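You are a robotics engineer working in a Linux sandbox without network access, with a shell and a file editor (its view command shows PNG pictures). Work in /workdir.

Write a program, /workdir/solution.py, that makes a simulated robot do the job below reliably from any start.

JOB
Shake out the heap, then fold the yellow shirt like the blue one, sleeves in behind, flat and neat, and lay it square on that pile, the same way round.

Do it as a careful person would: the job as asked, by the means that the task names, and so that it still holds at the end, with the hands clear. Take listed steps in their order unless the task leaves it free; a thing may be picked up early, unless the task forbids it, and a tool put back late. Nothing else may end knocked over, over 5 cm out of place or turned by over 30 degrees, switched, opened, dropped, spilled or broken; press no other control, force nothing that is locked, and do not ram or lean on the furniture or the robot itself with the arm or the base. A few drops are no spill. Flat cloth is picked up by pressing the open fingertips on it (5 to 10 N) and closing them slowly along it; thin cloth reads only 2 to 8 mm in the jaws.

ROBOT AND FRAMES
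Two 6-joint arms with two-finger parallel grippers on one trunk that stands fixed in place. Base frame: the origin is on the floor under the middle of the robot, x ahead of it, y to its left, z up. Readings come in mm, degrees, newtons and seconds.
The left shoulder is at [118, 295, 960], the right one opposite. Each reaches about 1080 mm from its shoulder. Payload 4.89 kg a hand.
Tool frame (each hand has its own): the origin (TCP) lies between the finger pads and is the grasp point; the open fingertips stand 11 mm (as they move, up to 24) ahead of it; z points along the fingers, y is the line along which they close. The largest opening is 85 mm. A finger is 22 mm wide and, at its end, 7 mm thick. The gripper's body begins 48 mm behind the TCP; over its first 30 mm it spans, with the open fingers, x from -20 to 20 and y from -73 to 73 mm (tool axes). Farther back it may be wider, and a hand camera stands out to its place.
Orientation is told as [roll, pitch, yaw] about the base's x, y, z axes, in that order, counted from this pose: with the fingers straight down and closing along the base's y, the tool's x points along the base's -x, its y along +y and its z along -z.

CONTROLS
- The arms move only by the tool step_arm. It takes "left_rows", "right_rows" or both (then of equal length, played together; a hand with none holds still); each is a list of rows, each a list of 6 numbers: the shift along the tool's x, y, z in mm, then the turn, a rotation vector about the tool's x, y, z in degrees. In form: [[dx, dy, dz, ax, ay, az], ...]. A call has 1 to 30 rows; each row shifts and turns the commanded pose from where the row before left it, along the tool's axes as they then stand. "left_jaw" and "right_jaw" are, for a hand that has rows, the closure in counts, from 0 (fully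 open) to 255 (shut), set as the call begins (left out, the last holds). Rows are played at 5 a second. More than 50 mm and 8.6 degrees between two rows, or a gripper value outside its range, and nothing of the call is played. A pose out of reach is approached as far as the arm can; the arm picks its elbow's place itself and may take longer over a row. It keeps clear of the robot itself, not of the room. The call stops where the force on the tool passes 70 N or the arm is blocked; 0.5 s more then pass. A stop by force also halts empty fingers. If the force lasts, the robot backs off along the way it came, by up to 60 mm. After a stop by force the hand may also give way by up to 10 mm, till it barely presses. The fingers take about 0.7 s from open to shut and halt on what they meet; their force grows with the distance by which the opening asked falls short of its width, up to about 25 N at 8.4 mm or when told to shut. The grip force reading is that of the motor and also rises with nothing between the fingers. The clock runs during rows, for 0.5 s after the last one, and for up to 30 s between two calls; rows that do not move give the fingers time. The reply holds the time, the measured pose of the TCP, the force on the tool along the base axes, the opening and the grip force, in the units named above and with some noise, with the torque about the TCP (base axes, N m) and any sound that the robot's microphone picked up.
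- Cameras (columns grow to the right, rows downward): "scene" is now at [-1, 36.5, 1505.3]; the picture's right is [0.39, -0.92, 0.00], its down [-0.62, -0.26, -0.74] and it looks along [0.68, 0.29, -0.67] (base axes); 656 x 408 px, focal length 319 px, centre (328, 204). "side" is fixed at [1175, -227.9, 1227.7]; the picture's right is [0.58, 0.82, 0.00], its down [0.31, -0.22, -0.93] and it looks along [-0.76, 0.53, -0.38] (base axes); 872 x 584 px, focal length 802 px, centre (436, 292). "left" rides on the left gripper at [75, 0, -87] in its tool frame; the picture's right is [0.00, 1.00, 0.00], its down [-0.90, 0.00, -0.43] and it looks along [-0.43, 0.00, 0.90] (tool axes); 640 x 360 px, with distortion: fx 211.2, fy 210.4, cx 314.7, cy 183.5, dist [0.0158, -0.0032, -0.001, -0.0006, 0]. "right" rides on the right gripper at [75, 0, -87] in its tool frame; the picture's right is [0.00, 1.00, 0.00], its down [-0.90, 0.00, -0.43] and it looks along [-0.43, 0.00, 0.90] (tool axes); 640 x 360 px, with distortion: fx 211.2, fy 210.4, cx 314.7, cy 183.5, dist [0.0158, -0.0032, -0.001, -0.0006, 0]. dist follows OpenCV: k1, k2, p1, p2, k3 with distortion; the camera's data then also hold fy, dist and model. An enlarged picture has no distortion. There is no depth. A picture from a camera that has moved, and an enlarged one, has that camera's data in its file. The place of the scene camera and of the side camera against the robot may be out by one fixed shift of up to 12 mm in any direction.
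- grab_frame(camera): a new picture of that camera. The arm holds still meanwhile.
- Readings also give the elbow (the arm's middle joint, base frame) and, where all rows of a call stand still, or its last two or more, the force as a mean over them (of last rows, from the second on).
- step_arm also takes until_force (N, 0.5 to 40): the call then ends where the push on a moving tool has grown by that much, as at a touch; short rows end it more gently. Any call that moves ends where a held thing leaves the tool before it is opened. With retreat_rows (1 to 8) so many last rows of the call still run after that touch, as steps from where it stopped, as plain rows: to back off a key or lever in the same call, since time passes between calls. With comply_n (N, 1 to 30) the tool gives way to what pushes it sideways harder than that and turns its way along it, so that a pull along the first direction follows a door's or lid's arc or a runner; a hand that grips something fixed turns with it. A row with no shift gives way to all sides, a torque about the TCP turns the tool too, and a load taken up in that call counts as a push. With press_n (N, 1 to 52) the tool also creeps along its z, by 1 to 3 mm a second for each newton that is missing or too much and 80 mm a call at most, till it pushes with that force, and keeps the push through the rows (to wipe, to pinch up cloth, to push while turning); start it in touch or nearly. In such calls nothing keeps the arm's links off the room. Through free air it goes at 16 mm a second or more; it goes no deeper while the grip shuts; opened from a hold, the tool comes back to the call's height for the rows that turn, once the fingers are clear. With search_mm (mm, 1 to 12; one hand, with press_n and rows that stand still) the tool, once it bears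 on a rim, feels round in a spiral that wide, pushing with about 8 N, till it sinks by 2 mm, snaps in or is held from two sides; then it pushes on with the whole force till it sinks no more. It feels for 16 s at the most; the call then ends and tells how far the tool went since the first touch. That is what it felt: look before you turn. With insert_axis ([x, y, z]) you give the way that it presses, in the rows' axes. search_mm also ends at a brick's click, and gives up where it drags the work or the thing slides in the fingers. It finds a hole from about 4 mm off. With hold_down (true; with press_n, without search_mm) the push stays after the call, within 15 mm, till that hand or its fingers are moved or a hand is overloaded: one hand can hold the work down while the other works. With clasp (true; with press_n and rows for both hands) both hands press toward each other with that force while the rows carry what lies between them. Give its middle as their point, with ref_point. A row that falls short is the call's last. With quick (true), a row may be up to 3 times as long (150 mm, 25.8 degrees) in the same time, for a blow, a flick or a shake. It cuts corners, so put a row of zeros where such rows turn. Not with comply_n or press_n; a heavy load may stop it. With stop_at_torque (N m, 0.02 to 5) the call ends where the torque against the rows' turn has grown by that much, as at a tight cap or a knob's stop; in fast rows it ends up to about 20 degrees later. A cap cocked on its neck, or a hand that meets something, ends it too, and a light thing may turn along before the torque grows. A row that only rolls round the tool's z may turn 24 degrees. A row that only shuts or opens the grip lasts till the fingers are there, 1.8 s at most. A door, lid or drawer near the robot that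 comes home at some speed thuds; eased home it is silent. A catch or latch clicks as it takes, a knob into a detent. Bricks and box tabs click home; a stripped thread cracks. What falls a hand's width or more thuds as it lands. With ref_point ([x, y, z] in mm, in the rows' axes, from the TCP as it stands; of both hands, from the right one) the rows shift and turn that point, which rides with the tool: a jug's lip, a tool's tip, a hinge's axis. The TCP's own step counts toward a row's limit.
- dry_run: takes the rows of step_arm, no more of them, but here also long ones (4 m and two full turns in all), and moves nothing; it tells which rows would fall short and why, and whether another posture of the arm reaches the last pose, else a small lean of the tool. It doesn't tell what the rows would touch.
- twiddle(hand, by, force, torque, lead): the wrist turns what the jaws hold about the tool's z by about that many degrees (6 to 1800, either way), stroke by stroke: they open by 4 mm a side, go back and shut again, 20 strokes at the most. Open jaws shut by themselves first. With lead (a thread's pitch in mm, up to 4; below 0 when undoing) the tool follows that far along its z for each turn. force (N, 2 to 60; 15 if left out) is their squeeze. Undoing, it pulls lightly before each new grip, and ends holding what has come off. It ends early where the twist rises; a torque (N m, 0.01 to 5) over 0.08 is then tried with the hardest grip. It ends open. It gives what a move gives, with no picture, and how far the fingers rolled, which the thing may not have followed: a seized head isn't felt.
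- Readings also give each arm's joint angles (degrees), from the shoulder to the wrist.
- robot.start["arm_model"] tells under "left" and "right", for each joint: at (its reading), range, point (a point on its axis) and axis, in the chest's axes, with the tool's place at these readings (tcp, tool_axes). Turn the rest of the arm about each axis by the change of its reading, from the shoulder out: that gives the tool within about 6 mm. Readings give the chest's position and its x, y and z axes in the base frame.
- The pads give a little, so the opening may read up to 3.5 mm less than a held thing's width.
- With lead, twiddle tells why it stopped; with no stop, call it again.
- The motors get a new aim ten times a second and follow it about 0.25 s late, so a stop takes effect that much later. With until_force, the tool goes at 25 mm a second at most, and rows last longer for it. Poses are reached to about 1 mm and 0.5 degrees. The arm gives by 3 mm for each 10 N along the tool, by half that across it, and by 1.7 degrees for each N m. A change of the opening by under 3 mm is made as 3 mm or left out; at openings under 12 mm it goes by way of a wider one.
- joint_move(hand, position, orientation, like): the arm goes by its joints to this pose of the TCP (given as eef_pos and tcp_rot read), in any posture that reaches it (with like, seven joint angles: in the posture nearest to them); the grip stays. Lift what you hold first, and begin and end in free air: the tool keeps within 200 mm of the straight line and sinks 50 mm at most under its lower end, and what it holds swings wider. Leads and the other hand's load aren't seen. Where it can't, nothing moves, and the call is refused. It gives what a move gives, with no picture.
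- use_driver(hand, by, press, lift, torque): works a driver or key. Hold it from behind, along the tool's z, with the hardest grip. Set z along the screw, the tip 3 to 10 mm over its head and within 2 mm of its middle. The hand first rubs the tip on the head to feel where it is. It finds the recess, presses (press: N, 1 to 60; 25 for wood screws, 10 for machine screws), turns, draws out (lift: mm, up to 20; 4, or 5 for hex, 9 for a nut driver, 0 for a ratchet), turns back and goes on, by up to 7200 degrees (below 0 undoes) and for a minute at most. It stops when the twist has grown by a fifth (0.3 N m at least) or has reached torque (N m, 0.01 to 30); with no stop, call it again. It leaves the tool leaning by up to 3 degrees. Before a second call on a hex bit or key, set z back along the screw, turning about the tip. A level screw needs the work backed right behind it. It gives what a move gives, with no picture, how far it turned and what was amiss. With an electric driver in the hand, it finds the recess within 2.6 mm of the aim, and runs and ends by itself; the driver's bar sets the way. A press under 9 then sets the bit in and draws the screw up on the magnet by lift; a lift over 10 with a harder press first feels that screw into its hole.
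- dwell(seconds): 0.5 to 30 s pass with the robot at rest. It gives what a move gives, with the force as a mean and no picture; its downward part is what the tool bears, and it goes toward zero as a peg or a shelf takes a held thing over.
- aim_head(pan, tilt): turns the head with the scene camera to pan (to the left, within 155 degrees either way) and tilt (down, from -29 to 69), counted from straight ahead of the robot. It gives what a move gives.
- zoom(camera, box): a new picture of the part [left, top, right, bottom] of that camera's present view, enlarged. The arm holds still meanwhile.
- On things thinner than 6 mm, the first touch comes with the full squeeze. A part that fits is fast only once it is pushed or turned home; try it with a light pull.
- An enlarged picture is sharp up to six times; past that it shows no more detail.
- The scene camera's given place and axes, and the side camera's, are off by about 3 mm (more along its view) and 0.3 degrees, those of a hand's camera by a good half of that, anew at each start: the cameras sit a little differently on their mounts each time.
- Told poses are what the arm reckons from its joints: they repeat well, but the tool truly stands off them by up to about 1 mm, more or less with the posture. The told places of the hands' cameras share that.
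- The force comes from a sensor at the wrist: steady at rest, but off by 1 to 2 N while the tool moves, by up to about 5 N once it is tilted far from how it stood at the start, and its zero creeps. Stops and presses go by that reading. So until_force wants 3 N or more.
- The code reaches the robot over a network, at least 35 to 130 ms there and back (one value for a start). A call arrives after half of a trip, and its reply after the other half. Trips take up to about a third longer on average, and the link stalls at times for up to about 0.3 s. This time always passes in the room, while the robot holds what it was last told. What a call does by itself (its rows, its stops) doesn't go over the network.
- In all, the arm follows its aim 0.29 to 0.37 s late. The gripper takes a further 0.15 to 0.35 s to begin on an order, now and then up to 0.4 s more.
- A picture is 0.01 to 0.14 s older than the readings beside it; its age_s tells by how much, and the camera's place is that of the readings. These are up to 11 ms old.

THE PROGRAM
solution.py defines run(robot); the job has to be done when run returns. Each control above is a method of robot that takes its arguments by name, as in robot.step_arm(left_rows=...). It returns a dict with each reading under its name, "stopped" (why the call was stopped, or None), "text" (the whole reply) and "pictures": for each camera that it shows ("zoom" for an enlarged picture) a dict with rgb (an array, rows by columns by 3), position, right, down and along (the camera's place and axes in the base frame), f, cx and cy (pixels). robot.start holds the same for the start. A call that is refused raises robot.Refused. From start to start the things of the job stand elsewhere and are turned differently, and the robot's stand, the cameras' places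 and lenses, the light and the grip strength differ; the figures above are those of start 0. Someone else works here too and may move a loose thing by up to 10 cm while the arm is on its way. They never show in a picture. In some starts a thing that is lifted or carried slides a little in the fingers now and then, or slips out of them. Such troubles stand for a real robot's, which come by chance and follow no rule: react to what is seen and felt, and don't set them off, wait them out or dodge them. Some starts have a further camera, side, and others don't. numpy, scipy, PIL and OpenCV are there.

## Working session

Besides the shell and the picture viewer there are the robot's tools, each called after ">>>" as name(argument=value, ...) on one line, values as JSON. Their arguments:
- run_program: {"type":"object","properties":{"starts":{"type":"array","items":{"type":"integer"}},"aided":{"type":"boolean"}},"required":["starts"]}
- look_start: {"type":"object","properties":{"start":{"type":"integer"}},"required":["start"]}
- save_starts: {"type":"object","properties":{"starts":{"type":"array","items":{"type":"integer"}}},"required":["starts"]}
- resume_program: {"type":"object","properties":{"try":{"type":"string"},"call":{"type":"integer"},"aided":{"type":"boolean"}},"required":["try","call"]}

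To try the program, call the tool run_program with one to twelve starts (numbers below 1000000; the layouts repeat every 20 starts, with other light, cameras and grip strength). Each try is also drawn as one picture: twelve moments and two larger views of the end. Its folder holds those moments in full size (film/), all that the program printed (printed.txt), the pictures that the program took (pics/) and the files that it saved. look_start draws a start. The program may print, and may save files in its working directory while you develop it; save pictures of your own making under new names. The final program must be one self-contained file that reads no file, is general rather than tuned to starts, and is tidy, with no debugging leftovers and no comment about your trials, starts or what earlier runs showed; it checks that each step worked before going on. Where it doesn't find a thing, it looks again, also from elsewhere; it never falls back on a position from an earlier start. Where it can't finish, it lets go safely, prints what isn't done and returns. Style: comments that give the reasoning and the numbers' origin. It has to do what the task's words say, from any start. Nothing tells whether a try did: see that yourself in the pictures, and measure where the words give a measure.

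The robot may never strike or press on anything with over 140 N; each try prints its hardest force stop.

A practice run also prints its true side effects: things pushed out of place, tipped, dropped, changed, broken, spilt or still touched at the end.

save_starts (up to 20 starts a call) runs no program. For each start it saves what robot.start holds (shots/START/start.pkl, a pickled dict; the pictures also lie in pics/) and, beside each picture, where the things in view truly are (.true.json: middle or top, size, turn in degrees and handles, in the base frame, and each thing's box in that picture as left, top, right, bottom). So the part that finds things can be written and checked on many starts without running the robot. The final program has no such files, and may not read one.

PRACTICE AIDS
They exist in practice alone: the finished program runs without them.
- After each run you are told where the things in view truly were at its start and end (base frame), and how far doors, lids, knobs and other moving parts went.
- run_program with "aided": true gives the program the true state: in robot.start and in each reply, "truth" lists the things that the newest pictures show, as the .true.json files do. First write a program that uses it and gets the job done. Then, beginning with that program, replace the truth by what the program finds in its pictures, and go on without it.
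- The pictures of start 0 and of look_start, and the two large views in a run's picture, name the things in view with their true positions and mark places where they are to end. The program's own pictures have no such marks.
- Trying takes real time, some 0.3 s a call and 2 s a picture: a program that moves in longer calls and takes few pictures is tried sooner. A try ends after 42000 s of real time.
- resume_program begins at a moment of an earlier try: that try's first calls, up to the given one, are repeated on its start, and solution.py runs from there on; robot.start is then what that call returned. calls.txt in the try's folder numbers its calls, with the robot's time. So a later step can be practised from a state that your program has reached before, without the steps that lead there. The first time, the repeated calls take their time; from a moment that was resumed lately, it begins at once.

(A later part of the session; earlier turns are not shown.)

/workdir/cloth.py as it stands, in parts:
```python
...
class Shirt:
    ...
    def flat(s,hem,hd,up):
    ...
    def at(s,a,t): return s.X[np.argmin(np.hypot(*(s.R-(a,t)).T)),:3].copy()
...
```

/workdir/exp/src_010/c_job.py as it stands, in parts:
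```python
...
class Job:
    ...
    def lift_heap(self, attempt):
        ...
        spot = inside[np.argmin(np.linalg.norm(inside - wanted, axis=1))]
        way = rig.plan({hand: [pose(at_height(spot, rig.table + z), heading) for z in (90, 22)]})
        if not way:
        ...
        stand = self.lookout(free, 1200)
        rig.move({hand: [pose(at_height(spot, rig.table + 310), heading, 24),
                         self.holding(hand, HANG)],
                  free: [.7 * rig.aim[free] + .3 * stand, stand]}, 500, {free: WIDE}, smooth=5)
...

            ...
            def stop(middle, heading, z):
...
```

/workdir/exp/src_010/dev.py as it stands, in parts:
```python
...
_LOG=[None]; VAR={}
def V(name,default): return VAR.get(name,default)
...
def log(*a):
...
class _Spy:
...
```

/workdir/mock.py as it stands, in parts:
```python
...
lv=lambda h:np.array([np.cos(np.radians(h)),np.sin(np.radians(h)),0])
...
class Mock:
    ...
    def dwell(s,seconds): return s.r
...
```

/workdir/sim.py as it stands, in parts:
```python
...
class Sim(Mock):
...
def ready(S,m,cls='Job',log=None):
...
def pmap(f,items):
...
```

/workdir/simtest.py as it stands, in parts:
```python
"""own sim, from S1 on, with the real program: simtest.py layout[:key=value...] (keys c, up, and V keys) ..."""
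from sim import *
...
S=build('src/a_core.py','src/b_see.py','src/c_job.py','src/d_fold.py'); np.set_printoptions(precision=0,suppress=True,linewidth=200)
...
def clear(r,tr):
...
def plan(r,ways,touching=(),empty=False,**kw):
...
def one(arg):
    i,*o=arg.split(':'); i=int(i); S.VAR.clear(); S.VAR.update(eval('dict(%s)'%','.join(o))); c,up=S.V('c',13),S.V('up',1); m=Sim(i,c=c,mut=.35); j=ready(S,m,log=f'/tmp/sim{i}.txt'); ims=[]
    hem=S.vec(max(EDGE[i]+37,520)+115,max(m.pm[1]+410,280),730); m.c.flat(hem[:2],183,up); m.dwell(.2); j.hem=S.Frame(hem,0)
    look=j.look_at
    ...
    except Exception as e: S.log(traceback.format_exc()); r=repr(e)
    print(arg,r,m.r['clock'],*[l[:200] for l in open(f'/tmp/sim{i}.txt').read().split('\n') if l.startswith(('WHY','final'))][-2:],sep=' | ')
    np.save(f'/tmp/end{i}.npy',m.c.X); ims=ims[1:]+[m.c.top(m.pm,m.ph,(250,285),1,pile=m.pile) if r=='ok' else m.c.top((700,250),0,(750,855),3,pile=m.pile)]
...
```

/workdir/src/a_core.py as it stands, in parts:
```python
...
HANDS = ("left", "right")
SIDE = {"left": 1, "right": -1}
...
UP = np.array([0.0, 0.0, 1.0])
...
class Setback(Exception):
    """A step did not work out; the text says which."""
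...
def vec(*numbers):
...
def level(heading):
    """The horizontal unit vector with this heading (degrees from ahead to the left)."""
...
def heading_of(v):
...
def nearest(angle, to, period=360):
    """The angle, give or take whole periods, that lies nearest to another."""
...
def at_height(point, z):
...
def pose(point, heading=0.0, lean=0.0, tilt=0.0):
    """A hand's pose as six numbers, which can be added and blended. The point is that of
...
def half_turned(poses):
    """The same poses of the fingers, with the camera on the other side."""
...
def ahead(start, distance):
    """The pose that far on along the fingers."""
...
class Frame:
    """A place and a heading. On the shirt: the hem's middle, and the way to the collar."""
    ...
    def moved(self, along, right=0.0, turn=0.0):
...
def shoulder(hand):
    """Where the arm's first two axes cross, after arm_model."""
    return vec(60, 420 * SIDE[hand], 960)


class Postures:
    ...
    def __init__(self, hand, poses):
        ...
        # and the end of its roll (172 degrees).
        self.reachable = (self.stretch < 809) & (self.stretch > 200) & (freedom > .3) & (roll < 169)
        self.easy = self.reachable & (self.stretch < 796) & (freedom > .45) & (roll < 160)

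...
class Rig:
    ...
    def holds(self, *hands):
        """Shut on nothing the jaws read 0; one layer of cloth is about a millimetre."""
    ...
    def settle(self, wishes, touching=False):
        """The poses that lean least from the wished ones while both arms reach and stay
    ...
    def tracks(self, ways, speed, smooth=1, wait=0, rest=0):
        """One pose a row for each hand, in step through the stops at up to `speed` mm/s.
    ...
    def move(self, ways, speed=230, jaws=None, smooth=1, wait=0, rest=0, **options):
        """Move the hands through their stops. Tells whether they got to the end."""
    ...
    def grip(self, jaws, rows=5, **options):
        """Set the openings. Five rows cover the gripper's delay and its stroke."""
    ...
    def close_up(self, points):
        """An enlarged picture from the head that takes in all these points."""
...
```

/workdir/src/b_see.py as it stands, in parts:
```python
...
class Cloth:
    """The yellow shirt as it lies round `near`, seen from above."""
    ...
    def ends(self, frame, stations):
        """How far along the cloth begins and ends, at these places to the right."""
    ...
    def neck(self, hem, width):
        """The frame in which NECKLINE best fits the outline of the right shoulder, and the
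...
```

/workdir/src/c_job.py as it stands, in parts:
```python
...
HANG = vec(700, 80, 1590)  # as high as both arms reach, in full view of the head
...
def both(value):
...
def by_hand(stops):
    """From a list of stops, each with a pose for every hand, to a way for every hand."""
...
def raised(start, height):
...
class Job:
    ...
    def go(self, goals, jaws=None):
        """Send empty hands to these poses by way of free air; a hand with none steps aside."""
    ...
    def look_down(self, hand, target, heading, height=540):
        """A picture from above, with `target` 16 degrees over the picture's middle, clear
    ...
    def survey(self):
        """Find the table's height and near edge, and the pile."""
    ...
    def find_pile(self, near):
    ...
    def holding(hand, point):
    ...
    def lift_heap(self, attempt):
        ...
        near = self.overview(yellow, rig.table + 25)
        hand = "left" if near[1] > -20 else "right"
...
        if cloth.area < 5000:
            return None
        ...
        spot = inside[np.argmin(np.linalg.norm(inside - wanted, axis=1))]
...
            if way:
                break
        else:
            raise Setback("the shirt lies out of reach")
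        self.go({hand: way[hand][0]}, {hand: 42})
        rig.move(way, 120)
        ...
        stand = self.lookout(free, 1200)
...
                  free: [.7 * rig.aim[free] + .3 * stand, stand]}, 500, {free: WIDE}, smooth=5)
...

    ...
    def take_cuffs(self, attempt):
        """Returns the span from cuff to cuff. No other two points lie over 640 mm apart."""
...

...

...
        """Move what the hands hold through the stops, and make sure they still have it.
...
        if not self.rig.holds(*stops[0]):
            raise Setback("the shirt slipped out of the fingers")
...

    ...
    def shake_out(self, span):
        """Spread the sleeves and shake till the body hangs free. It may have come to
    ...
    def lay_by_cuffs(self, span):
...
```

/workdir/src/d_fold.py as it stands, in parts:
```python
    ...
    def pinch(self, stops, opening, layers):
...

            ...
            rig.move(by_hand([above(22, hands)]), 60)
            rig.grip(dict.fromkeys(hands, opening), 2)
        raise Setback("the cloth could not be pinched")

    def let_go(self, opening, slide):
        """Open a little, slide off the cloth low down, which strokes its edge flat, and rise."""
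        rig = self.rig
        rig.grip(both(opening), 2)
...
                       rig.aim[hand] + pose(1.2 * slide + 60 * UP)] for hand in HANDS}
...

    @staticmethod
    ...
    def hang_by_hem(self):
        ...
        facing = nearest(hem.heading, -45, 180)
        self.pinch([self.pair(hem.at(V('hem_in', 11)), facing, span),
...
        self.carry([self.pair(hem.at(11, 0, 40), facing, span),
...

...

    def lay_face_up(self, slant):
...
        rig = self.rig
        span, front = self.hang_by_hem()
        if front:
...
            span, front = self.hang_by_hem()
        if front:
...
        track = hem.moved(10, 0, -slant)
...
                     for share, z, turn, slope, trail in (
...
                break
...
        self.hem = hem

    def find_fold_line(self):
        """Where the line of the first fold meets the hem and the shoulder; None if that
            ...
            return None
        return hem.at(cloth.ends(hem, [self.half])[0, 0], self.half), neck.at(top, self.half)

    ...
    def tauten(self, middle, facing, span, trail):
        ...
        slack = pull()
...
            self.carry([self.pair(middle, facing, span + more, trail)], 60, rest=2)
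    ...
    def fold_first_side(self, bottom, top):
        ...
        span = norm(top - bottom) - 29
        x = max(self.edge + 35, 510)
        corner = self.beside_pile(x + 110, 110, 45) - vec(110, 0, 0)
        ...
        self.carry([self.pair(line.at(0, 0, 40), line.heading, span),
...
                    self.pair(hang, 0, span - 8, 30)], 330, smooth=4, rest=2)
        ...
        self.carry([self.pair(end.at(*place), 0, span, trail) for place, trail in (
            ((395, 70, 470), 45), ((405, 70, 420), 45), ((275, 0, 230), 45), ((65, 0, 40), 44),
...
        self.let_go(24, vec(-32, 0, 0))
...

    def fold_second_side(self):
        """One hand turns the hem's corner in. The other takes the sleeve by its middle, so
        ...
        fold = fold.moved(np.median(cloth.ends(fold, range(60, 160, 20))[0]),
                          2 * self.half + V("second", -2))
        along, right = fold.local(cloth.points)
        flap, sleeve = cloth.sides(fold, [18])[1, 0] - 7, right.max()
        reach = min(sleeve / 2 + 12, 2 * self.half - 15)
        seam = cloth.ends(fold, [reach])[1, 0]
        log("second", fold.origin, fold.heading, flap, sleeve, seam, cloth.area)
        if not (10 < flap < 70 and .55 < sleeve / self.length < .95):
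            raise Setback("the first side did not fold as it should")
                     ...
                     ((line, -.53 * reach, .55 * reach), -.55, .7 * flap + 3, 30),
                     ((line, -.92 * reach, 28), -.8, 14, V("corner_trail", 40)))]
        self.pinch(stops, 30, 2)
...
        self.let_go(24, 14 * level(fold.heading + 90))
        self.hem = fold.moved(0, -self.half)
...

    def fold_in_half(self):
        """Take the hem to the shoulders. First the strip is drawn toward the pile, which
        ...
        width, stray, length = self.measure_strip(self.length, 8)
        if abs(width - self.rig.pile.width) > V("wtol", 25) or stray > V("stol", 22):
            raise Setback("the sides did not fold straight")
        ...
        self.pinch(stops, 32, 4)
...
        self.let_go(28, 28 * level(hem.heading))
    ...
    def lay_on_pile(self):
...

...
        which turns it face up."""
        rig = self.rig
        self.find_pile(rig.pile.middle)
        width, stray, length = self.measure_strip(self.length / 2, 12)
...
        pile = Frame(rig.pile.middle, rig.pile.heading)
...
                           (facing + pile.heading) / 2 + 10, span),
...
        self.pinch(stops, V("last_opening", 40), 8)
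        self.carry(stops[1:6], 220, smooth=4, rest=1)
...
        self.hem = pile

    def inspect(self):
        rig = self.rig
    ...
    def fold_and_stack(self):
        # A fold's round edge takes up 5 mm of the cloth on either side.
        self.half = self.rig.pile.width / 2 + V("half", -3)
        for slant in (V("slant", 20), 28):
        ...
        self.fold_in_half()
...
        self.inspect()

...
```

```bash
cd /workdir; export OMP_NUM_THREADS=1 OPENBLAS_NUM_THREADS=1
python3 - <<'E'
import re
p='/workdir/src/d_fold.py'; s=open(p).read()
a=s.index('    def lay_face_up'); b=s.index('    def find_fold_line')
s=s[:a]+'''    def lay_crosswise(self, span):
        """Put the hem down a quarter turn round, where the hands can change corners."""
        self.hem = hem = Frame(self.beside_pile(max(self.edge + 135, 600), 130, 50), 88)
        self.carry([self.pair(hem.at(150, 20, 520), 45, span),
                    self.pair(hem.at(250, 0, 430), 70, span, 15),
                    self.pair(hem.at(250, 0, 270), 80, span, 15),
                    self.pair(hem.at(50, 0, 45), hem.heading, span),
                    self.pair(hem.at(12, 0, 12), hem.heading, span)], 380, smooth=3)
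        self.let_go(36, -10 * level(hem.heading))

    def lay_face_up(self, slant):
        """Hang the shirt by its hem and draw it out toward the robot, back first. It hangs
        askew by `slant` degrees, so that the right sleeve falls clear of its shoulder."""
        rig = self.rig
        span, front = self.hang_by_hem()
        if front:
            self.lay_crosswise(span)
            span, front = self.hang_by_hem()
        if front:
            raise Setback("the shirt could not be turned face up")
        hem = Frame(vec(max(self.edge + 15, 490), 330, rig.table), -4)
        track = hem.moved(10, 0, -slant)
        for run in range(V("run", 500), 300, -20):
            stops = [self.pair(track.at(share * run, 0, z), hem.heading - turn * slant, span,
                               trail, slope * slant)
                     for share, z, turn, slope, trail in (
                         (.9, 510, 1, 1, 55), (1, 430, 1, 1, 55), (.72, 240, .5, .85, 40),
                         (.27, 55, 0, .3, 40), (0, 11, 0, 0, 42))]
            if rig.plan(self.matched(stops)):
                break
        self.carry(stops[:1], 330, smooth=4)
        self.carry(stops[1:], 300, down=True, smooth=3)
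        self.let_go(30, -25 * level(hem.heading))
        self.hem = hem

'''+s[b:]
s=s.replace('''        rig.move(rig.plan({hand: [rig.aim[hand] + pose(slide + 4 * UP),
                                  rig.aim[hand] + pose(1.2 * slide + 60 * UP)] for hand in HANDS}),
                 150)
''','''        ways = {hand: [rig.aim[hand] + pose(slide + 4 * UP),
                       rig.aim[hand] + pose(1.2 * slide + 60 * UP)] for hand in HANDS}
        rig.move(ways if rig.clear(rig.tracks(ways, 150)) else rig.plan(ways), 150)
''')
s=s.replace('''                    self.pair(show - 200 * UP, -105, span, -30)], 34, 2)''','''                    self.pair(show, 0, span, 45)], V("hem_opening", 34), 2)''')
s=s.replace("self.pair(hem.at(11), facing, span)","self.pair(hem.at(V('hem_in', 11)), facing, span)")
s=s.replace("for more in (4, 10, 16, 22):","for more in (4, 11, 18, 25, 33, 41, 49):")
s=s.replace('''((275, 0, 230), 45), ((65, 0, 40), 55),
            ((0, 0, 14), 55))], 260, smooth=3)''','''((275, 0, 230), 45), ((65, 0, 40), 44),
            ((0, 0, 13), 44))], 260, down=True, smooth=3)''')
s=s.replace('''                    self.pair(line.at(-60, 0, 250), line.heading, span + 2),
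                    self.pair(line.at(-30, 0, 470), line.heading / 2, span + 2, 15),''','''                    self.pair(line.at(-60, 0, 300), .9 * line.heading, span + 2),
                    self.pair(line.at(-60, -40, 490), line.heading / 2, span + 2, 15),''')
s=s.replace("self.carry(stops[1:], 200, smooth=2)","self.carry(stops[1:], 200, down=True, smooth=2)").replace("self.carry(stops[1:], 180, smooth=2)","self.carry(stops[1:], 180, down=True, smooth=2)")
s=s.replace('''    def inspect(self):''','''    def drape_on_pile(self):
        """Hung by its fold, the packet is drawn out over the pile from the collar on,
        which turns it face up."""
        rig = self.rig
        self.find_pile(rig.pile.middle)
        width, stray, length = self.measure_strip(self.length / 2, 12)
        fold, span, facing = self.hem, width - 46, self.hem.heading - 180
        pile = Frame(rig.pile.middle, rig.pile.heading)
        drop, far = length + 2, (length + 18) / 2 + V("far", 6)
        stops = [self.pair(fold.at(14), facing, span),
                 self.pair(fold.at(25, 0, 45), facing, span),
                 self.pair(fold.at(80, 0, drop), facing, span),
                 self.pair(fold.at(50, 20, drop + 100), facing + 20, span),
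                 self.pair((fold.at(50, 20, drop + 110) + pile.at(far, 0, drop + 50)) / 2,
                           (facing + pile.heading) / 2 + 10, span),
                 self.pair(pile.at(far + 25, 0, drop + 35), pile.heading, span, 15)]
        stops += [self.pair(pile.at(far - back, 0, z), pile.heading, span, trail)
                  for back, z, trail in ((0, drop - 6, 15), (.45 * drop, .7 * drop, 30),
                                         (drop - 16, 42, 45), (drop - 2, 16, 50))]
        self.pinch(stops, V("last_opening", 40), 8)
        self.carry(stops[1:6], 220, smooth=4, rest=1)
        rig.close_up([pile.at(far, 150, 250), pile.at(far, -150, -60)])
        self.carry(stops[6:], 150, down=True, smooth=2)
        self.let_go(36, -28 * level(pile.heading))
        self.hem = pile

    def inspect(self):''')
s=s.replace("        self.lay_on_pile()\n","        self.lay_on_pile() if V('finish', 'fold') == 'collar' else self.drape_on_pile()\n")
open(p,'w').write(s)
p='/workdir/src/c_job.py'; s=open(p).read()
a=s.index('    def carry'); b=s.index('        if not self.rig.holds(*stops[0])')
s=s[:a]+'''    def matched(self, stops):
        """The hands' ways through the stops, with each camera on the side where it is now."""
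        return {hand: np.array(way) if abs(nearest(way[0][3] - self.rig.aim[hand][3], 0)) < 90
                else half_turned(np.array(way)) for hand, way in by_hand(stops).items()}

    def carry(self, stops, speed, down=False, **options):
        """Move what the hands hold through the stops, and make sure they still have it.
        Where it is put `down`, the last stop keeps its tilt if it can."""
        ways = self.matched(stops)
        ways = down and self.rig.plan(ways, [len(stops) - 1]) or self.rig.plan(ways)
        arrived = self.rig.move(ways, speed, **options)
'''+s[b:]
a=s.index('        hand = "left" if near[1] > -20'); b=s.index('        if cloth.area < 5000')
s=s[:a]+'''        hand = "left" if near[1] > -20 else "right"
        cloth = Cloth(self.look_down(hand, near, -20 * SIDE[hand], 380), near)
'''+s[b:]
a=s.index('        way = rig.plan({hand: [pose(at_height(spot'); b=s.index('        self.go({hand: way[hand][0]}')
s=s[:a]+'''        for hand in V("pickers", ("right", "left")):
            grasp = rig.settle({hand: pose(at_height(spot, rig.table + 22),
                                           heading_of(spot - shoulder(hand)))}, True)[0]
            way = grasp and rig.plan({hand: [raised(ahead(grasp[hand], -60), 20), grasp[hand]]})
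            if way:
                break
        else:
            raise Setback("the shirt lies out of reach")
'''+s[b:]
s=s.replace('''        rig.move({hand: [pose(at_height(spot, rig.table + 310), heading, 24),
                         self.holding(hand, HANG)],''','''        lifted = rig.plan({hand: [pose(at_height(.8 * spot + .2 * HANG, rig.table + 330),
                                       rig.aim[hand][3], 30)]})[hand]
        rig.move({hand: lifted + [self.holding(hand, HANG)],''')
open(p,'w').write(s)
p='/workdir/simtest.py'; s=open(p).read()
s=s.replace("    i,c,up=(list(map(int,arg.split(':')))+[13,-1][arg.count(':'):]);","    i,*o=arg.split(':'); i=int(i); S.VAR.clear(); S.VAR.update(eval('dict(%s)'%','.join(o))); c,up=S.V('c',13),S.V('up',1);")
s=s.replace("layout[:c[:up]]","layout[:key=value...] (keys c, up, and V keys)").replace("hem[:2],183,up","hem[:2],183,up")
open(p,'w').write(s)
E
grep -n "def flat" -A6 cloth.py; time python3 simtest.py 3 5:up=-1
```

```text
139:    def flat(s,hem,hd,up):
140-        f=np.array([np.cos(np.radians(hd)),np.sin(np.radians(hd)),0]); l=np.array([-f[1],f[0],0])
141-        s.X=v4(np.array([*hem,732])-s.R[:,:1]*f+up*s.R[:,1:]*l+up*s.lay[:,None]*[0,0,.95]); s.V[:]=0
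142-    def tick(s,boxes):
143-        m=len(s.PU); P=np.empty((m,4)); a=np.empty(m,int); b=np.empty(m,int)
144-        s.np=broad(s.X,s.PI,s.PU,P,m,s.T,len(s.T),HEAD,a,b,PAIRS,s.par[0]+3.,s.PR,s.TR)
145-        sub(s.X,s.O,s.V,s.W,s.G,s.n,s.E,s.L,len(s.E),s.B,s.BW,len(s.B),s.PI,s.PU,s.T,PAIRS,s.np,boxes,len(boxes),s.par,(0,0,-9810*s.DT**2,0),(0,0,1,0),s.SUB)
3 | Setback('the sides did not fold straight') | 57.4 | WHY reach left 0 3 [527.7, 438.1, 746.7, 90.0, 0.0, -44.0] 192.48 | WHY reach left 0 2 [523.6, 438.1, 759.7, 90.0, 9.3, -40.6] 197.78
5:up=-1 | Setback('the first side did not fold as it should') | 66.4 | WHY reach left 0 18 [471.6, 384.1, 840.0, 90.0, 30.0, -44.0] 196.53 | WHY reach left 0 10 [476.7, 381.4, 844.6, 88.4, 29.3, -43.2] 196.22
real	1m5.435s
user	2m4.335s
sys	0m0.217s
```

View /workdir/v/a.png

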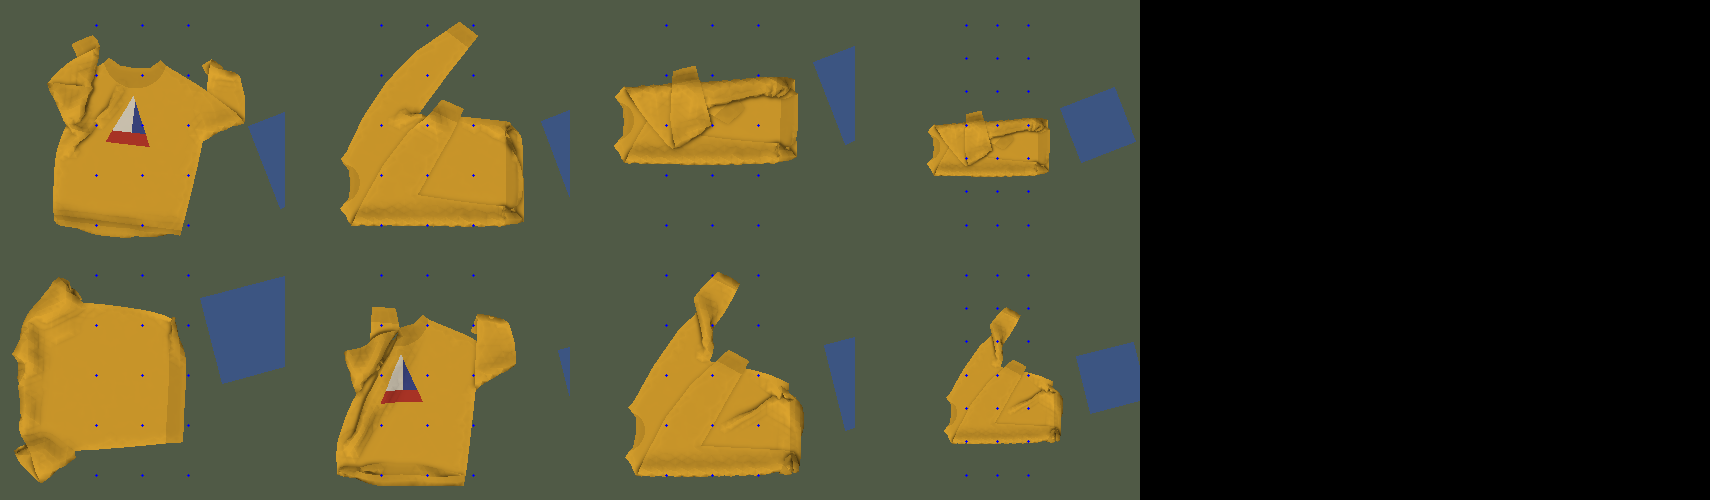

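```bash
cd /workdir; export OMP_NUM_THREADS=1 OPENBLAS_NUM_THREADS=1
python3 - <<'E'
import pickle
s=pickle.load(open('shots/0/start.pkl','rb')); print([j['range'] for j in (s['arm_model']['left']['joints'] if 'joints' in s['arm_model']['left'] else [])])
p='/workdir/src/d_fold.py'; s=open(p).read()
s=s.replace('''        span, front = self.hang_by_hem()
        if front:
            self.lay_crosswise(span)
            span, front = self.hang_by_hem()
        if front:
            raise Setback("the shirt could not be turned face up")
''','''        span, face_down = self.hang_by_hem()
        if face_down:
            self.lay_crosswise(span)
            span, still_wrong = self.hang_by_hem()
            if still_wrong:
                raise Setback("the shirt could not be turned face up")
        # A pinch that goes down as it was taken opens by itself. One that has been turned
        # over stays curled unless the fingers trail.
        last = 42 * face_down
''').replace("(.27, 55, 0, .3, 40), (0, 11, 0, 0, 42))]","(.27, 55, 0, .3, max(last, 20)), (0, 10, 0, 0, last))]")
s=s.replace("self.let_go(30, -25 * level(hem.heading))","self.let_go(30, -V('hem_sweep', 30) * level(hem.heading))")
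s=s.replace("reach = min(sleeve / 2 + 12, 2 * self.half - 15)","reach = min(.6 * sleeve, 2 * self.half - 15)").replace("(line, -.92 * reach, 28)","(line, -.96 * reach, 26)")
s=s.replace("x = max(self.edge + 35, 510)","x = max(self.edge + 35, 535)").replace("max(self.edge + 15, 490)","max(self.edge + 15, 510)")
s=s.replace("if not (10 < flap < 70 and .55 < sleeve / self.length < .95):","flap = np.clip(flap, 14, 70)\n        if not .4 < sleeve / self.length < 1.05:")
s=s.replace('V("wtol", 25)','V("wtol", 60)').replace('V("stol", 22)','V("stol", 90)')
open(p,'w').write(s)
p='/workdir/src/a_core.py'; s=open(p).read()
s=s.replace("(self.stretch > 200) & (freedom > .3)","(self.stretch > 170) & (freedom > .3)").replace("self.reachable & (self.stretch < 796) &","(self.stretch < 796) & (self.stretch > 190) &")
open(p,'w').write(s)
E
time python3 simtest.py 3 "5:finish='collar'"
```

```text
[]
real	2m6.304s
user	4m7.077s
sys	0m0.214s
```

View /workdir/v/a.png

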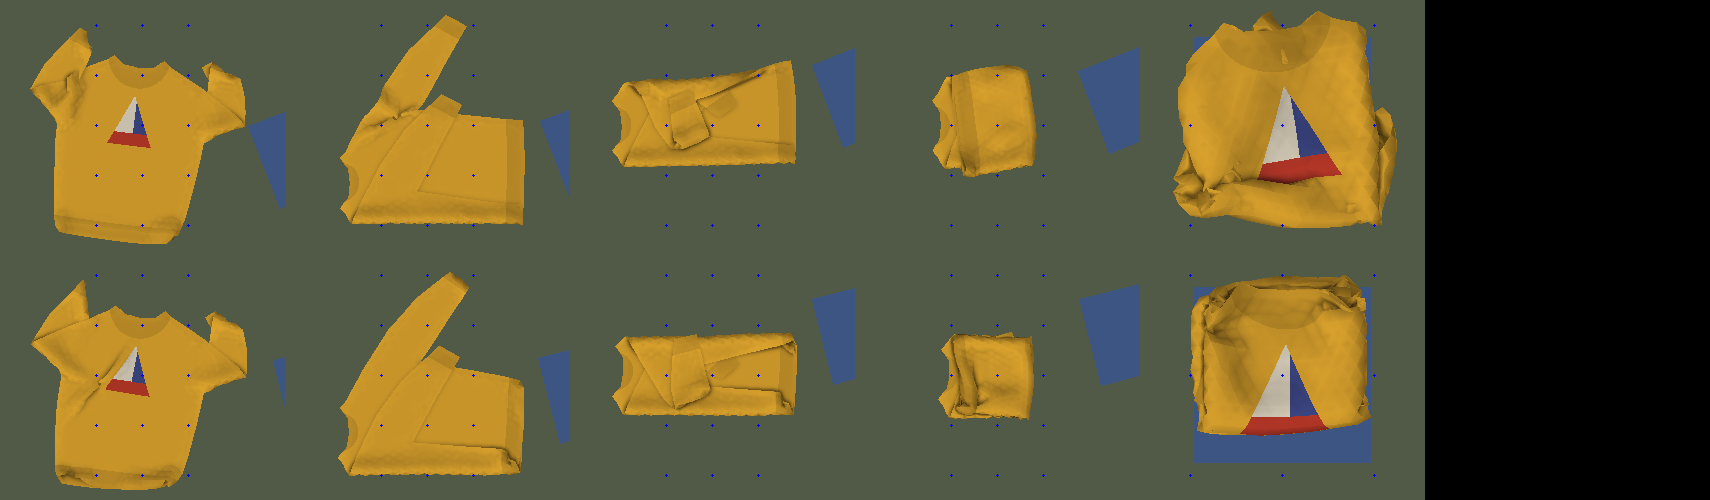

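```bash
cd /workdir; export OMP_NUM_THREADS=1 OPENBLAS_NUM_THREADS=1; cat mock.py; grep -v "^#\|truth" /tmp/sim5.txt | cut -c1-260; tail -3 /tmp/sim5.txt | cut -c1-150
```

```text
"""Kinematic stand-in with flat synthetic pictures: finds code errors and reach problems."""
import pickle, json, sys, time, traceback, inspect, io, numpy as np, cv2
from scipy.spatial.transform import Rotation as Rot
DOWN=np.diag([-1.,1,-1]); H=('left','right')
EDGE={0:515,1:465,2:465,3:515,4:515,5:415,6:465,7:515,8:415,9:515,10:465,11:365,12:415,13:465,14:465,15:465,16:465,17:415,18:465,19:465}
lv=lambda h:np.array([np.cos(np.radians(h)),np.sin(np.radians(h)),0])
HALF=[(0,130),(230,157),(440,200),(445,150),(350,125),(385,57),(370,0)]
def sym(half): return half+[(a,-t) for a,t in half[::-1]]
class Mock:
    class Refused(Exception): pass
    def __init__(s,i,front=True):
        s.i=i; s.front=front; s.start=pickle.load(open(f'/workdir/shots/{i}/start.pkl','rb')); s.T={}
        for c in('scene','side','right','left'):
            try: s.T.update({t['name']:t for t in json.load(open(f'/workdir/shots/{i}/pics/000_{c}.true.json'))['things']})
            except FileNotFoundError: pass
        s.T.setdefault('folded blue shirt',dict(name='folded blue shirt',centre=[810,-73,768],yaw=-78))
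        s.r=dict(s.start); s.p={h:(np.array(s.r[h+'_eef_pos']),Rot.from_euler('xyz',s.r[h+'_tcp_rot'],degrees=True).as_matrix()@DOWN) for h in H}
        s.head=(18,38); s.hangs=0; s.shape=None; s.wrapped=2; s.cpu=0
    def step_arm(s,**k):
        s.r=dict(s.r,stopped=None,pictures={}); q=3 if k.get('quick') else 1
        assert not(k.get('quick') and 'press_n' in k)
        assert len({len(k[h+'_rows']) for h in H if h+'_rows' in k})==1
        for h in H:
            rows=k.get(h+'_rows')
            if rows is None: assert h+'_jaw' not in k; continue
            n=len(rows); assert 1<=n<=30; p,R=s.p[h]
            for j,r in enumerate(rows):
                assert np.linalg.norm(r[:3])<=50*q and np.linalg.norm(r[3:])<=8.6*q,r
                p=p+R@r[:3]; R=R@Rot.from_rotvec(r[3:],degrees=True).as_matrix()
                top=781 if np.linalg.norm((p-s.T['folded blue shirt']['centre'])[:2])<95 else 730
                if 'until_force' in k and (p+24*R[:,2])[2]-11*abs(R[2,0])<top+2: s.r['stopped']='touch'; n=j; break
            s.p[h]=(p,R); s.r[h+'_eef_pos']=p.round(1).tolist(); s.r[h+'_tcp_rot']=Rot.from_matrix(R@DOWN).as_euler('xyz',degrees=True).round(1).tolist()
            if h+'_jaw' in k: assert 0<=k[h+'_jaw']<=255; s.r[h+'_gripper_width']=max(4,85*(1-k[h+'_jaw']/255))
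        s.r['clock']=round(s.r['clock']+n*.2+.65+(3 if 'press_n' in k else 0),1)
        return s.r
    def cam(s,c):
        if c=='scene':
            a=lv(s.head[0])*np.cos(np.radians(s.head[1]))-[0,0,np.sin(np.radians(s.head[1]))]; r=lv(s.head[0]-90)
            return dict(position=np.array([0,30,1505.]),right=r,down=np.cross(a,r),along=a,f=s.start['pictures']['scene']['f'],cx=328,cy=204),(408,656)
        p,R=s.p[c]; return dict(position=p+R@[75,0,-87],right=R[:,1],down=R@[-.902,0,-.431],along=R@[-.431,0,.902],f=211.2,cx=314.7,cy=183.5),(360,640)
    def render(s,c,size,name):
        t0=time.process_time(); im=np.zeros((*size,3),np.uint8); im[:]=(85,65,55)
        def poly(P,col):
            Q=(np.array(P,float)-c['position'])@np.array([c['right'],c['down'],c['along']]).T; out=[]
            for a,b in zip(Q,np.roll(Q,-1,0)):
                if a[2]>20: out.append(a)
                if (a[2]>20)!=(b[2]>20): out.append(a+(b-a)*(20-a[2])/(b[2]-a[2]))
            if out: o=np.array(out); cv2.fillPoly(im,[np.int32(16*(o[:,:2]/o[:,2:]*c['f']+[c['cx'],c['cy']]))],col,cv2.LINE_8,4)
        E=EDGE[s.i]; poly([(E,-300,730),(E+810,-300,730),(E+810,940,730),(E,940,730)],(80,85,68))
        b=s.T['folded blue shirt']; m=np.array([*b['centre'][:2],781]); poly([m+129*lv(b['yaw']+45+90*k) for k in range(4)],(60,85,130))
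        poly([m+60*lv(b['yaw']+90)+14*lv(60*k) for k in range(6)],(45,65,100))
        fr={}; f=sys._getframe()
        while f: fr.setdefault(f.f_code.co_name,f); f=f.f_back
        job=next((v for f in fr.values() for v in f.f_locals.values() if type(v).__name__.startswith('Job')),None)
        Y=(200,150,40); tip={h:s.p[h][0]+24*s.p[h][1][:,2] for h in H}; mid=(tip['left']+tip['right'])/2; cuffs=[[0,0,0]]*4
        if 'take_lowest' in fr:
            L=(350,690)[min(fr['take_cuffs'].f_locals['_'],1)]; v=lv(np.degrees(np.arctan2(*(np.array([700,80])-c['position'][:2])[::-1]))+90)
            poly([np.array([700,80,1590-z])+t*v for z,t in((0,22),(L,22),(L,-22),(0,-22))],Y)
        elif 'shake_out' in fr:
            s.wrapped-=1; poly([mid+[0,t,-z] for z,t in sym([(60,200),(120,160),(280 if s.wrapped<0 else 200,128)])],Y)
        elif job is not None and job.hem and 'lift_heap' not in fr:
            if 'look_down' not in fr and mid[2]>1200:
                poly([mid+[0,t,-a] for a,t in sym(HALF)],Y)
                if s.front: poly([mid+[0,t,-a] for a,t in((230,35),(230,-35),(310,0))],(200,200,190)); s.front=False
            else:
                hem,hd=job.hem; W=lambda a,t:np.array([*hem[:2],732])-a*lv(hd)+t*lv(hd+90)
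                if s.shape: s.shape(poly,W,job,fr)
                else: poly([W(a,t) for a,t in sym(HALF)],Y)
                cuffs=[W(440,175).tolist(),W(440,-175).tolist()]
        else: poly([np.array([*s.T['yellow shirt']['centre'][:2],765])+90*lv(30*k) for k in range(12)],Y)
        s.cpu+=time.process_time()-t0
        return dict(pictures={name:dict(c,rgb=im)},truth=[dict(name='yellow shirt',own_corners=cuffs),b])
    def grab_frame(s,camera): return s.render(*s.cam(camera),camera)
    def zoom(s,camera,box):
        c,size=s.cam(camera); assert 0<=box[0]<box[2]<=size[1] and 0<=box[1]<box[3]<=size[0],box
        k=min(size[1]/(box[2]-box[0]),size[0]/(box[3]-box[1])); c.update(f=c['f']*k,cx=size[1]/2+(c['cx']-(box[0]+box[2])/2)*k,cy=size[0]/2+(c['cy']-(box[1]+box[3])/2)*k)
        return s.render(c,size,'zoom')
    def aim_head(s,pan,tilt): s.head=(pan,tilt); return s.r
    def dwell(s,seconds): return s.r
if __name__=='__main__':
    import solution as S
    np.set_printoptions(precision=0,suppress=True,linewidth=200); why=[]
    _c,_p=S.Rig.clear,S.Rig.plan
    def clear(r,tr):
        ok=_c(r,tr)
        if not ok:
            n=len(next(iter(tr.values()))); T={h:tr.get(h,np.tile(r.aim[h],(n,1))) for h in H}; A={h:S.Postures(h,T[h]) for h in H}
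            g=S.Postures.gaps(A['left'].balls,A['right'].balls).diagonal(); k=g.argmin()
            if g[k]<=-4: S.log('WHY gap',g[k],T['left'][k],T['right'][k])
            for h in tr:
                if not A[h].reachable.all(): k=np.argmin(A[h].reachable); S.log('WHY reach',h,k,n,T[h][k],A[h].stretch[k])
                hr=r.headroom(A[h].balls)
                if hr.min()<=0: S.log('WHY room',h,T[h][hr.argmin()],hr.min())
        return ok
    def plan(r,ways,touching=(),empty=False,**kw):
        o=_p(r,ways,touching,empty,**kw)
        if o is None:
            for k,w in enumerate(zip(*ways.values())):
                if not np.isfinite(r.settle(dict(zip(ways,w)),k in touching)[1]): S.log('WHY stop',k,w,[r.settle({h:x},k in touching)[1] for h,x in zip(ways,w)])
        return o
    S.Rig.clear,S.Rig.plan=clear,plan
    for i in (map(int,sys.argv[1:]) if sys.argv[1:] else range(20)):
        S._LOG[0]=open(f'/tmp/mock{i}.txt','w'); m=Mock(i); t=time.process_time(); out=sys.stdout; sys.stdout=io.StringIO(); S.run(m); txt=sys.stdout.getvalue(); sys.stdout=out
        print(i,txt.strip().split('\n')[-1],'| clock',m.r['clock'],'cpu',round(time.process_time()-t-m.cpu,1),*[l[:230] for l in open(f'/tmp/mock{i}.txt').read().split('\n') if l.startswith(('WHY','place'))][-3:])
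hem [631.0, 443.0, 732.0] [644.3, 192.3, 732.0] 251.02
hang 423 0
hem [518.7, 446.8, 733.0] [510.7, 212.8, 733.0] 234.14
neck [330.88, 44.0] -8.0 0.14 [9.9, 0.8, -7.9] 112380.0
pull 4 0.0
pull 11 2.4
WHY reach left 1 3 [500.0, 386.0, 773.7, 90.0, 0.0, -44.0] 157.28
second [692.0, 46.2, 730.0] 90.0 17.0 236.0 252.0 94964.0
strip [607.5, 48.5, 730.0] 90.75 162.04 [350.8, 355.3] [-82.0, -82.0, -82.0, -83.0, -81.0, -81.0, -81.0, -81.0, -80.0, -80.0, -80.0, -80.0, -80.0, -79.0, -77.0, -79.0, -79.0] [82.0, 82.0, 82.0, 83.0, 81.0, 81.0, 81.0, 79.0, 78.0, 78.0, 82.0, 82.0, 78.0, 79.0, 
WHY reach right 0 3 [542.6, 268.6, 758.0, 0.7, 18.0, -35.0] 819.82
strip [601.7, 109.0, 730.0] 88.52 166.15 [173.6, 170.8] [-82.0, -83.0, -81.0, -81.0, -81.0, -81.0, -82.0, -82.0, -82.0, -84.0, -84.0, -83.0, -83.0, -83.0, -83.0, -85.0, -86.0] [82.0, 80.0, 79.0, 89.0, 89.0, 87.0, 85.0, 82.0, 80.0, 82.0, 82.0, 82.0, 83.0, 83.0,
WHY reach left 0 3 [761.4, -11.9, 806.8, 104.0, -6.0, 30.0] 810.32
WHY reach right 0 3 [791.5, -132.4, 806.8, 104.0, 12.0, 30.0] 824.23
final [-60.15, 103.81, -94.1, 89.25] 23000.0 [[-60.0, -41.0, 21.0, -33.0, -52.0], [91.0, 96.0, 97.0, 95.0, 102.0]] [[-81.0, -89.0, -91.0, -92.0, -93.0], [-43.0, 85.0, 86.0, 87.0, 87.0]]
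#57 fold_and_stack>inspect>go step 3 {'quick': True} t=94.8 real=126 | l [470, 720, 1104] [0, 0, 0] F[0, 0, 0.0] w36.0 | r [470, -230, 1104] [0, 0, 30
#58 fold_and_stack>inspect zoom  {'camera': 'scene'} t=None real=126 
    truth {'own_corners': [[676.0, -15.0, 797.0], [673.0, -95.0, 785.0]]}
```

```bash
cd /workdir; export OMP_NUM_THREADS=1 OPENBLAS_NUM_THREADS=1
python3 - <<'E'
p='/workdir/src/d_fold.py'; s=open(p).read()
s=s.replace('''        return hem.at(cloth.ends(hem, [self.half])[0, 0], self.half), neck.at(top, self.half)''','''        low = V("hem_t", self.half)
        return hem.at(cloth.ends(hem, [low])[0, 0], low), neck.at(top, self.half)''')
s=s.replace('V("half", -3)','V("half", 3)').replace('V("second", -2)','V("second", -3)')
s=s.replace('''        self.pinch(stops, 30, 2)
        self.carry(stops[1:], 200, down=True, smooth=2)
        self.let_go(24, 14 * level(fold.heading + 90))''','''        if flap <= 14:
            stops = [{"left": stop["left"]} for stop in stops]
        self.pinch(stops, 30, 2)
        self.carry(stops[1:], 200, down=True, smooth=2)
        self.let_go(24, 14 * level(fold.heading + 90), list(stops[0]))''')
s=s.replace("def let_go(self, opening, slide):","def let_go(self, opening, slide, hands=HANDS):").replace("rig.grip(both(opening), 2)","rig.grip(dict.fromkeys(hands, opening), 2)").replace("pose(1.2 * slide + 60 * UP)] for hand in HANDS}","pose(1.2 * slide + 60 * UP)] for hand in hands}")
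open(p,'w').write(s)
E
cat > reach.py <<'E'
"""whole program, kinematics only; cloth states replayed from a recorded own-sim run. reach.py rec | reach.py [k=v,..] [layouts]"""
from simtest import *
import mock,re
def caller():
    f=sys._getframe(); o=[]
    while f: o.append(f.f_code.co_name); f=f.f_back
    return next(n for n in o if n in('hang_by_hem','find_fold_line','fold_second_side','fold_in_half','lay_on_pile','drape_on_pile')).replace('drape','lay')
def frame(f): return np.array([lv(f.heading),lv(f.heading+90),(0,0,1)])
def rec():
    m=Sim(5,c=13,mut=.35); j=ready(S,m); hem=S.vec(635,317,730); m.c.flat(hem[:2],183,1); m.dwell(.2); j.hem=S.Frame(hem,0); D={}; look=j.look_at; cu=j.rig.close_up
    def spy(p,*a): D[caller()]=(m.c.X[:,:3]-j.hem.origin)@frame(j.hem).T; return look(p,*a)
    def spy2(p): D.setdefault('hang',m.c.X[:,:3].copy()); return cu(p)
    j.look_at=spy; j.rig.close_up=spy2; j.fold_and_stack(); D['end']=(m.c.X[:,:3]-j.hem.origin)@frame(j.hem).T; pickle.dump(D,open('/tmp/replay.pkl','wb'))
class Replay(Sim):
    def step_arm(s,**k): r=Mock.step_arm(s,**k); s.q=dict(s.p); s.w={h:r[h+'_gripper_width'] for h in H}; return r
    def render(s,*a): return Sim.render(s,*a) if s.late else Mock.render(s,*a)
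def go(i):
    D=pickle.load(open('/tmp/replay.pkl','rb')); S.VAR.update(VAR); m=Replay(i,c=13); m.late=False; S._LOG[0]=open(f'/tmp/mock{i}.txt','w'); j=S.Job(S._Spy(m)); look=j.look_at; cu=j.rig.close_up; n=[S.V('up',1)<0]; rs=np.random.RandomState(i+S.V('seed',0)); t=time.process_time()
    def put(k): f=j.hem.moved(*rs.uniform(-1,1,3)*(12,12,4)*S.V('noise',1)); m.c.X[:,:3]=D[k]@frame(f)+f.origin
    def spy(p,*a): m.late=True; put(caller()); return look(p,*a)
    def spy2(p):
        if m.late:
            m.c.X[:,:3]=D['hang']
            if n[0]: n[0]=False; m.c.X[:,:2]=(1400,440)-m.c.X[:,:2]
        return cu(p)
    ins=j.inspect; j.look_at=spy; j.rig.close_up=spy2; j.inspect=lambda:(put('end'),ins())[1]; j.tauten=lambda a,b,span,c:span+11
    try: j.survey(); span=j.take_cuffs(0); j.shake_out(span); j.lay_by_cuffs(span); j.fold_and_stack(); print(i,'ok',m.r['clock'],'cpu',round(time.process_time()-t-m.cpu,1),flush=True)
    except Exception as e:
        print(i,repr(e),[f.name+':%d'%f.lineno for f in traceback.extract_tb(e.__traceback__)][2:],*[re.sub(r'\.\d+','',l)[:200] for l in open(f'/tmp/mock{i}.txt').read().split('\n') if l.startswith('WHY')][-1:],flush=True)
if __name__=='__main__':
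    if sys.argv[1:]==['rec']: rec()
    else: VAR=eval('dict(%s)'%','.join(a for a in sys.argv[1:] if '=' in a)); pmap(go,[int(a) for a in sys.argv[1:] if '=' not in a] or range(20))
E
sed -i "s/sep=' | ')/sep=' | ',flush=True)/" simtest.py
python3 reach.py rec; time python3 reach.py | sort -n
```

```text
0 Setback('the shirt lies out of reach') ['fold_in_half:1162', 'pinch:920'] WHY stop 0 [[730, 97, 730, 4, 0, 0], [593, 86, 730, 4, 0, 0]] [0, 0]
1 ok 155.2 cpu 0.9
2 ok 156.3 cpu 0.8
3 ok 155.8 cpu 0.8
4 ok 154.2 cpu 0.8
5 ok 155.7 cpu 0.8
6 ok 154.8 cpu 0.8
7 ok 155.3 cpu 0.8
8 ok 154.5 cpu 0.8
9 ok 155.4 cpu 0.8
10 ok 156.6 cpu 0.8
11 ok 154.9 cpu 0.8
12 ok 156.3 cpu 0.8
13 ok 155.8 cpu 0.8
14 ok 157.6 cpu 0.8
15 ok 154.4 cpu 0.7
16 ok 155.8 cpu 0.8
17 Setback('the shirt lies out of reach') ['fold_in_half:1162', 'pinch:920'] WHY stop 0 [[707, 40, 730, -7, 0, 0], [569, 58, 730, -7, 0, 0]] [0, 0]
18 ok 156.4 cpu 0.8
19 ok 154.7 cpu 0.8
real	0m11.257s
user	0m20.951s
sys	0m0.958s
```

```bash
cd /workdir; export OMP_NUM_THREADS=1 OPENBLAS_NUM_THREADS=1
python3 - <<'E'
p='/workdir/simtest.py'; s=open(p).read()
s=s.replace('''    if o is None:
        for k,w''','''    if o is None and empty:
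        import itertools
        S.log('WHY turns',[(t,[k for k,w in enumerate(zip(*ways.values())) if not np.isfinite(r.settle({h:S.half_turned(x) if u else x for h,x,u in zip(ways,w,t)},k in touching)[1])]) for t in itertools.product((0,1),repeat=len(ways))],[w[0] for w in ways.values()])
    elif o is None:
        for k,w''')
open(p,'w').write(s)
E
for v in "seed=0" "seed=100 up=-1" "seed=200 finish='collar'" "seed=300"; do python3 reach.py $v | sort -n | grep -v " ok "; done; grep fold_in_half /tmp/mock3.txt | cut -c1-220
```

```text
0 Setback('the shirt lies out of reach') ['fold_in_half:1162', 'pinch:920'] WHY turns [[[0, 0], [0]], [[0, 1], [0]], [[1, 0], [0]], [[1, 1], [0]]] [[730, 97, 730, 4, 0, 0], [593, 86, 730, 4, 0, 0]]
17 Setback('the shirt lies out of reach') ['fold_in_half:1162', 'pinch:920'] WHY turns [[[0, 0], [0]], [[0, 1], [0]], [[1, 0], [0]], [[1, 1], [0]]] [[707, 40, 730, -7, 0, 0], [569, 58, 730, -7, 0, 0]]
1 Setback('the arms found no clear way') ['lay_face_up:1022', 'lay_crosswise:1009', 'carry:847', 'move:295'] WHY reach left 11 20 [501, 337, 983, 170, -3, -14] 416
18 Setback('the arms found no clear way') ['lay_face_up:1022', 'lay_crosswise:1009', 'carry:847', 'move:295'] WHY reach left 15 21 [499, 338, 900, 173, -9, -48] 359
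17 Setback('the shirt lies out of reach') ['fold_in_half:1162', 'pinch:920'] WHY turns [[[0, 0], [0]], [[0, 1], [0]], [[1, 0], [0]], [[1, 1], [0]]] [[698, 47, 730, 0, 0, 0], [562, 47, 730, 0, 0, 0]]
17 Setback('the shirt lies out of reach') ['fold_in_half:1162', 'pinch:920'] WHY turns [[[0, 0], [0]], [[0, 1], [0]], [[1, 0], [0]], [[1, 1], [0]]] [[699, 47, 730, 1, 0, 0], [563, 43, 730, 1, 0, 0]]
#77 fold_and_stack>fold_in_half>measure_strip>look_at>look_down>go step 5 {'quick': True, 'left_jaw': 0} t=118.2 real=1 | l [703, 263, 1060] [0, 10, -2] F[0.0, 0.0, 0.0] w85.0 | r [535, -230, 1106] [0, 0, 30] F[0.0, 0.0,
#78 fold_and_stack>fold_in_half>measure_strip>look_at>look_down grab  {'camera': 'left'} t=None real=1 
#79 fold_and_stack>fold_in_half>pinch>go step 5 {'quick': True, 'left_jaw': 159, 'right_jaw': 159} t=119.9 real=1 | l [717, 110, 781] [0, 6, -4] F[0.0, 0.0, 0.0] w32.0 | r [570, 120, 785] [0, -18, -4] F[0.0, 0.0, 0.0] w3
#80 fold_and_stack>fold_in_half>pinch step 2 {} t=121.0 real=1 | l [717, 110, 757] [0, 6, -4] F[0.0, 0.0, 0.0] w32.0 | r [570, 120, 761] [0, -18, -4] F[0.0, 0.0, 0.0] w32.0 
#81 fold_and_stack>fold_in_half>pinch step 2 {'press_n': 7, 'left_jaw': 255, 'right_jaw': 255} t=125.1 real=1 | l [717, 110, 757] [0, 6, -4] F[0.0, 0.0, 0.0] w4 | r [570, 120, 761] [0, -18, -4] F[0.0, 0.0, 0.0] w4 
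#82 fold_and_stack>fold_in_half>carry step 17 {} t=129.2 real=1 | l [727, 306, 776] [-35, 0, -4] F[0.0, 0.0, 0.0] w4 | r [572, 312, 770] [-46, -38, 29] F[0.0, 0.0, 0.0] w4 
#83 fold_and_stack>fold_in_half>let_go>grip step 2 {'left_jaw': 171, 'right_jaw': 171} t=130.2 real=1 | l [727, 306, 776] [-35, 0, -4] F[0.0, 0.0, 0.0] w28.000000000000004 | r [572, 312, 770] [-46, -38, 29] F[0.0, 0.0, 0
#84 fold_and_stack>fold_in_half>let_go step 4 {} t=131.7 real=1 | l [729, 340, 836] [-35, 0, -4] F[0.0, 0.0, 0.0] w28.000000000000004 | r [574, 342, 832] [-28, -44, 17] F[0.0, 0.0, 0.0] w28.000000000000004 
```

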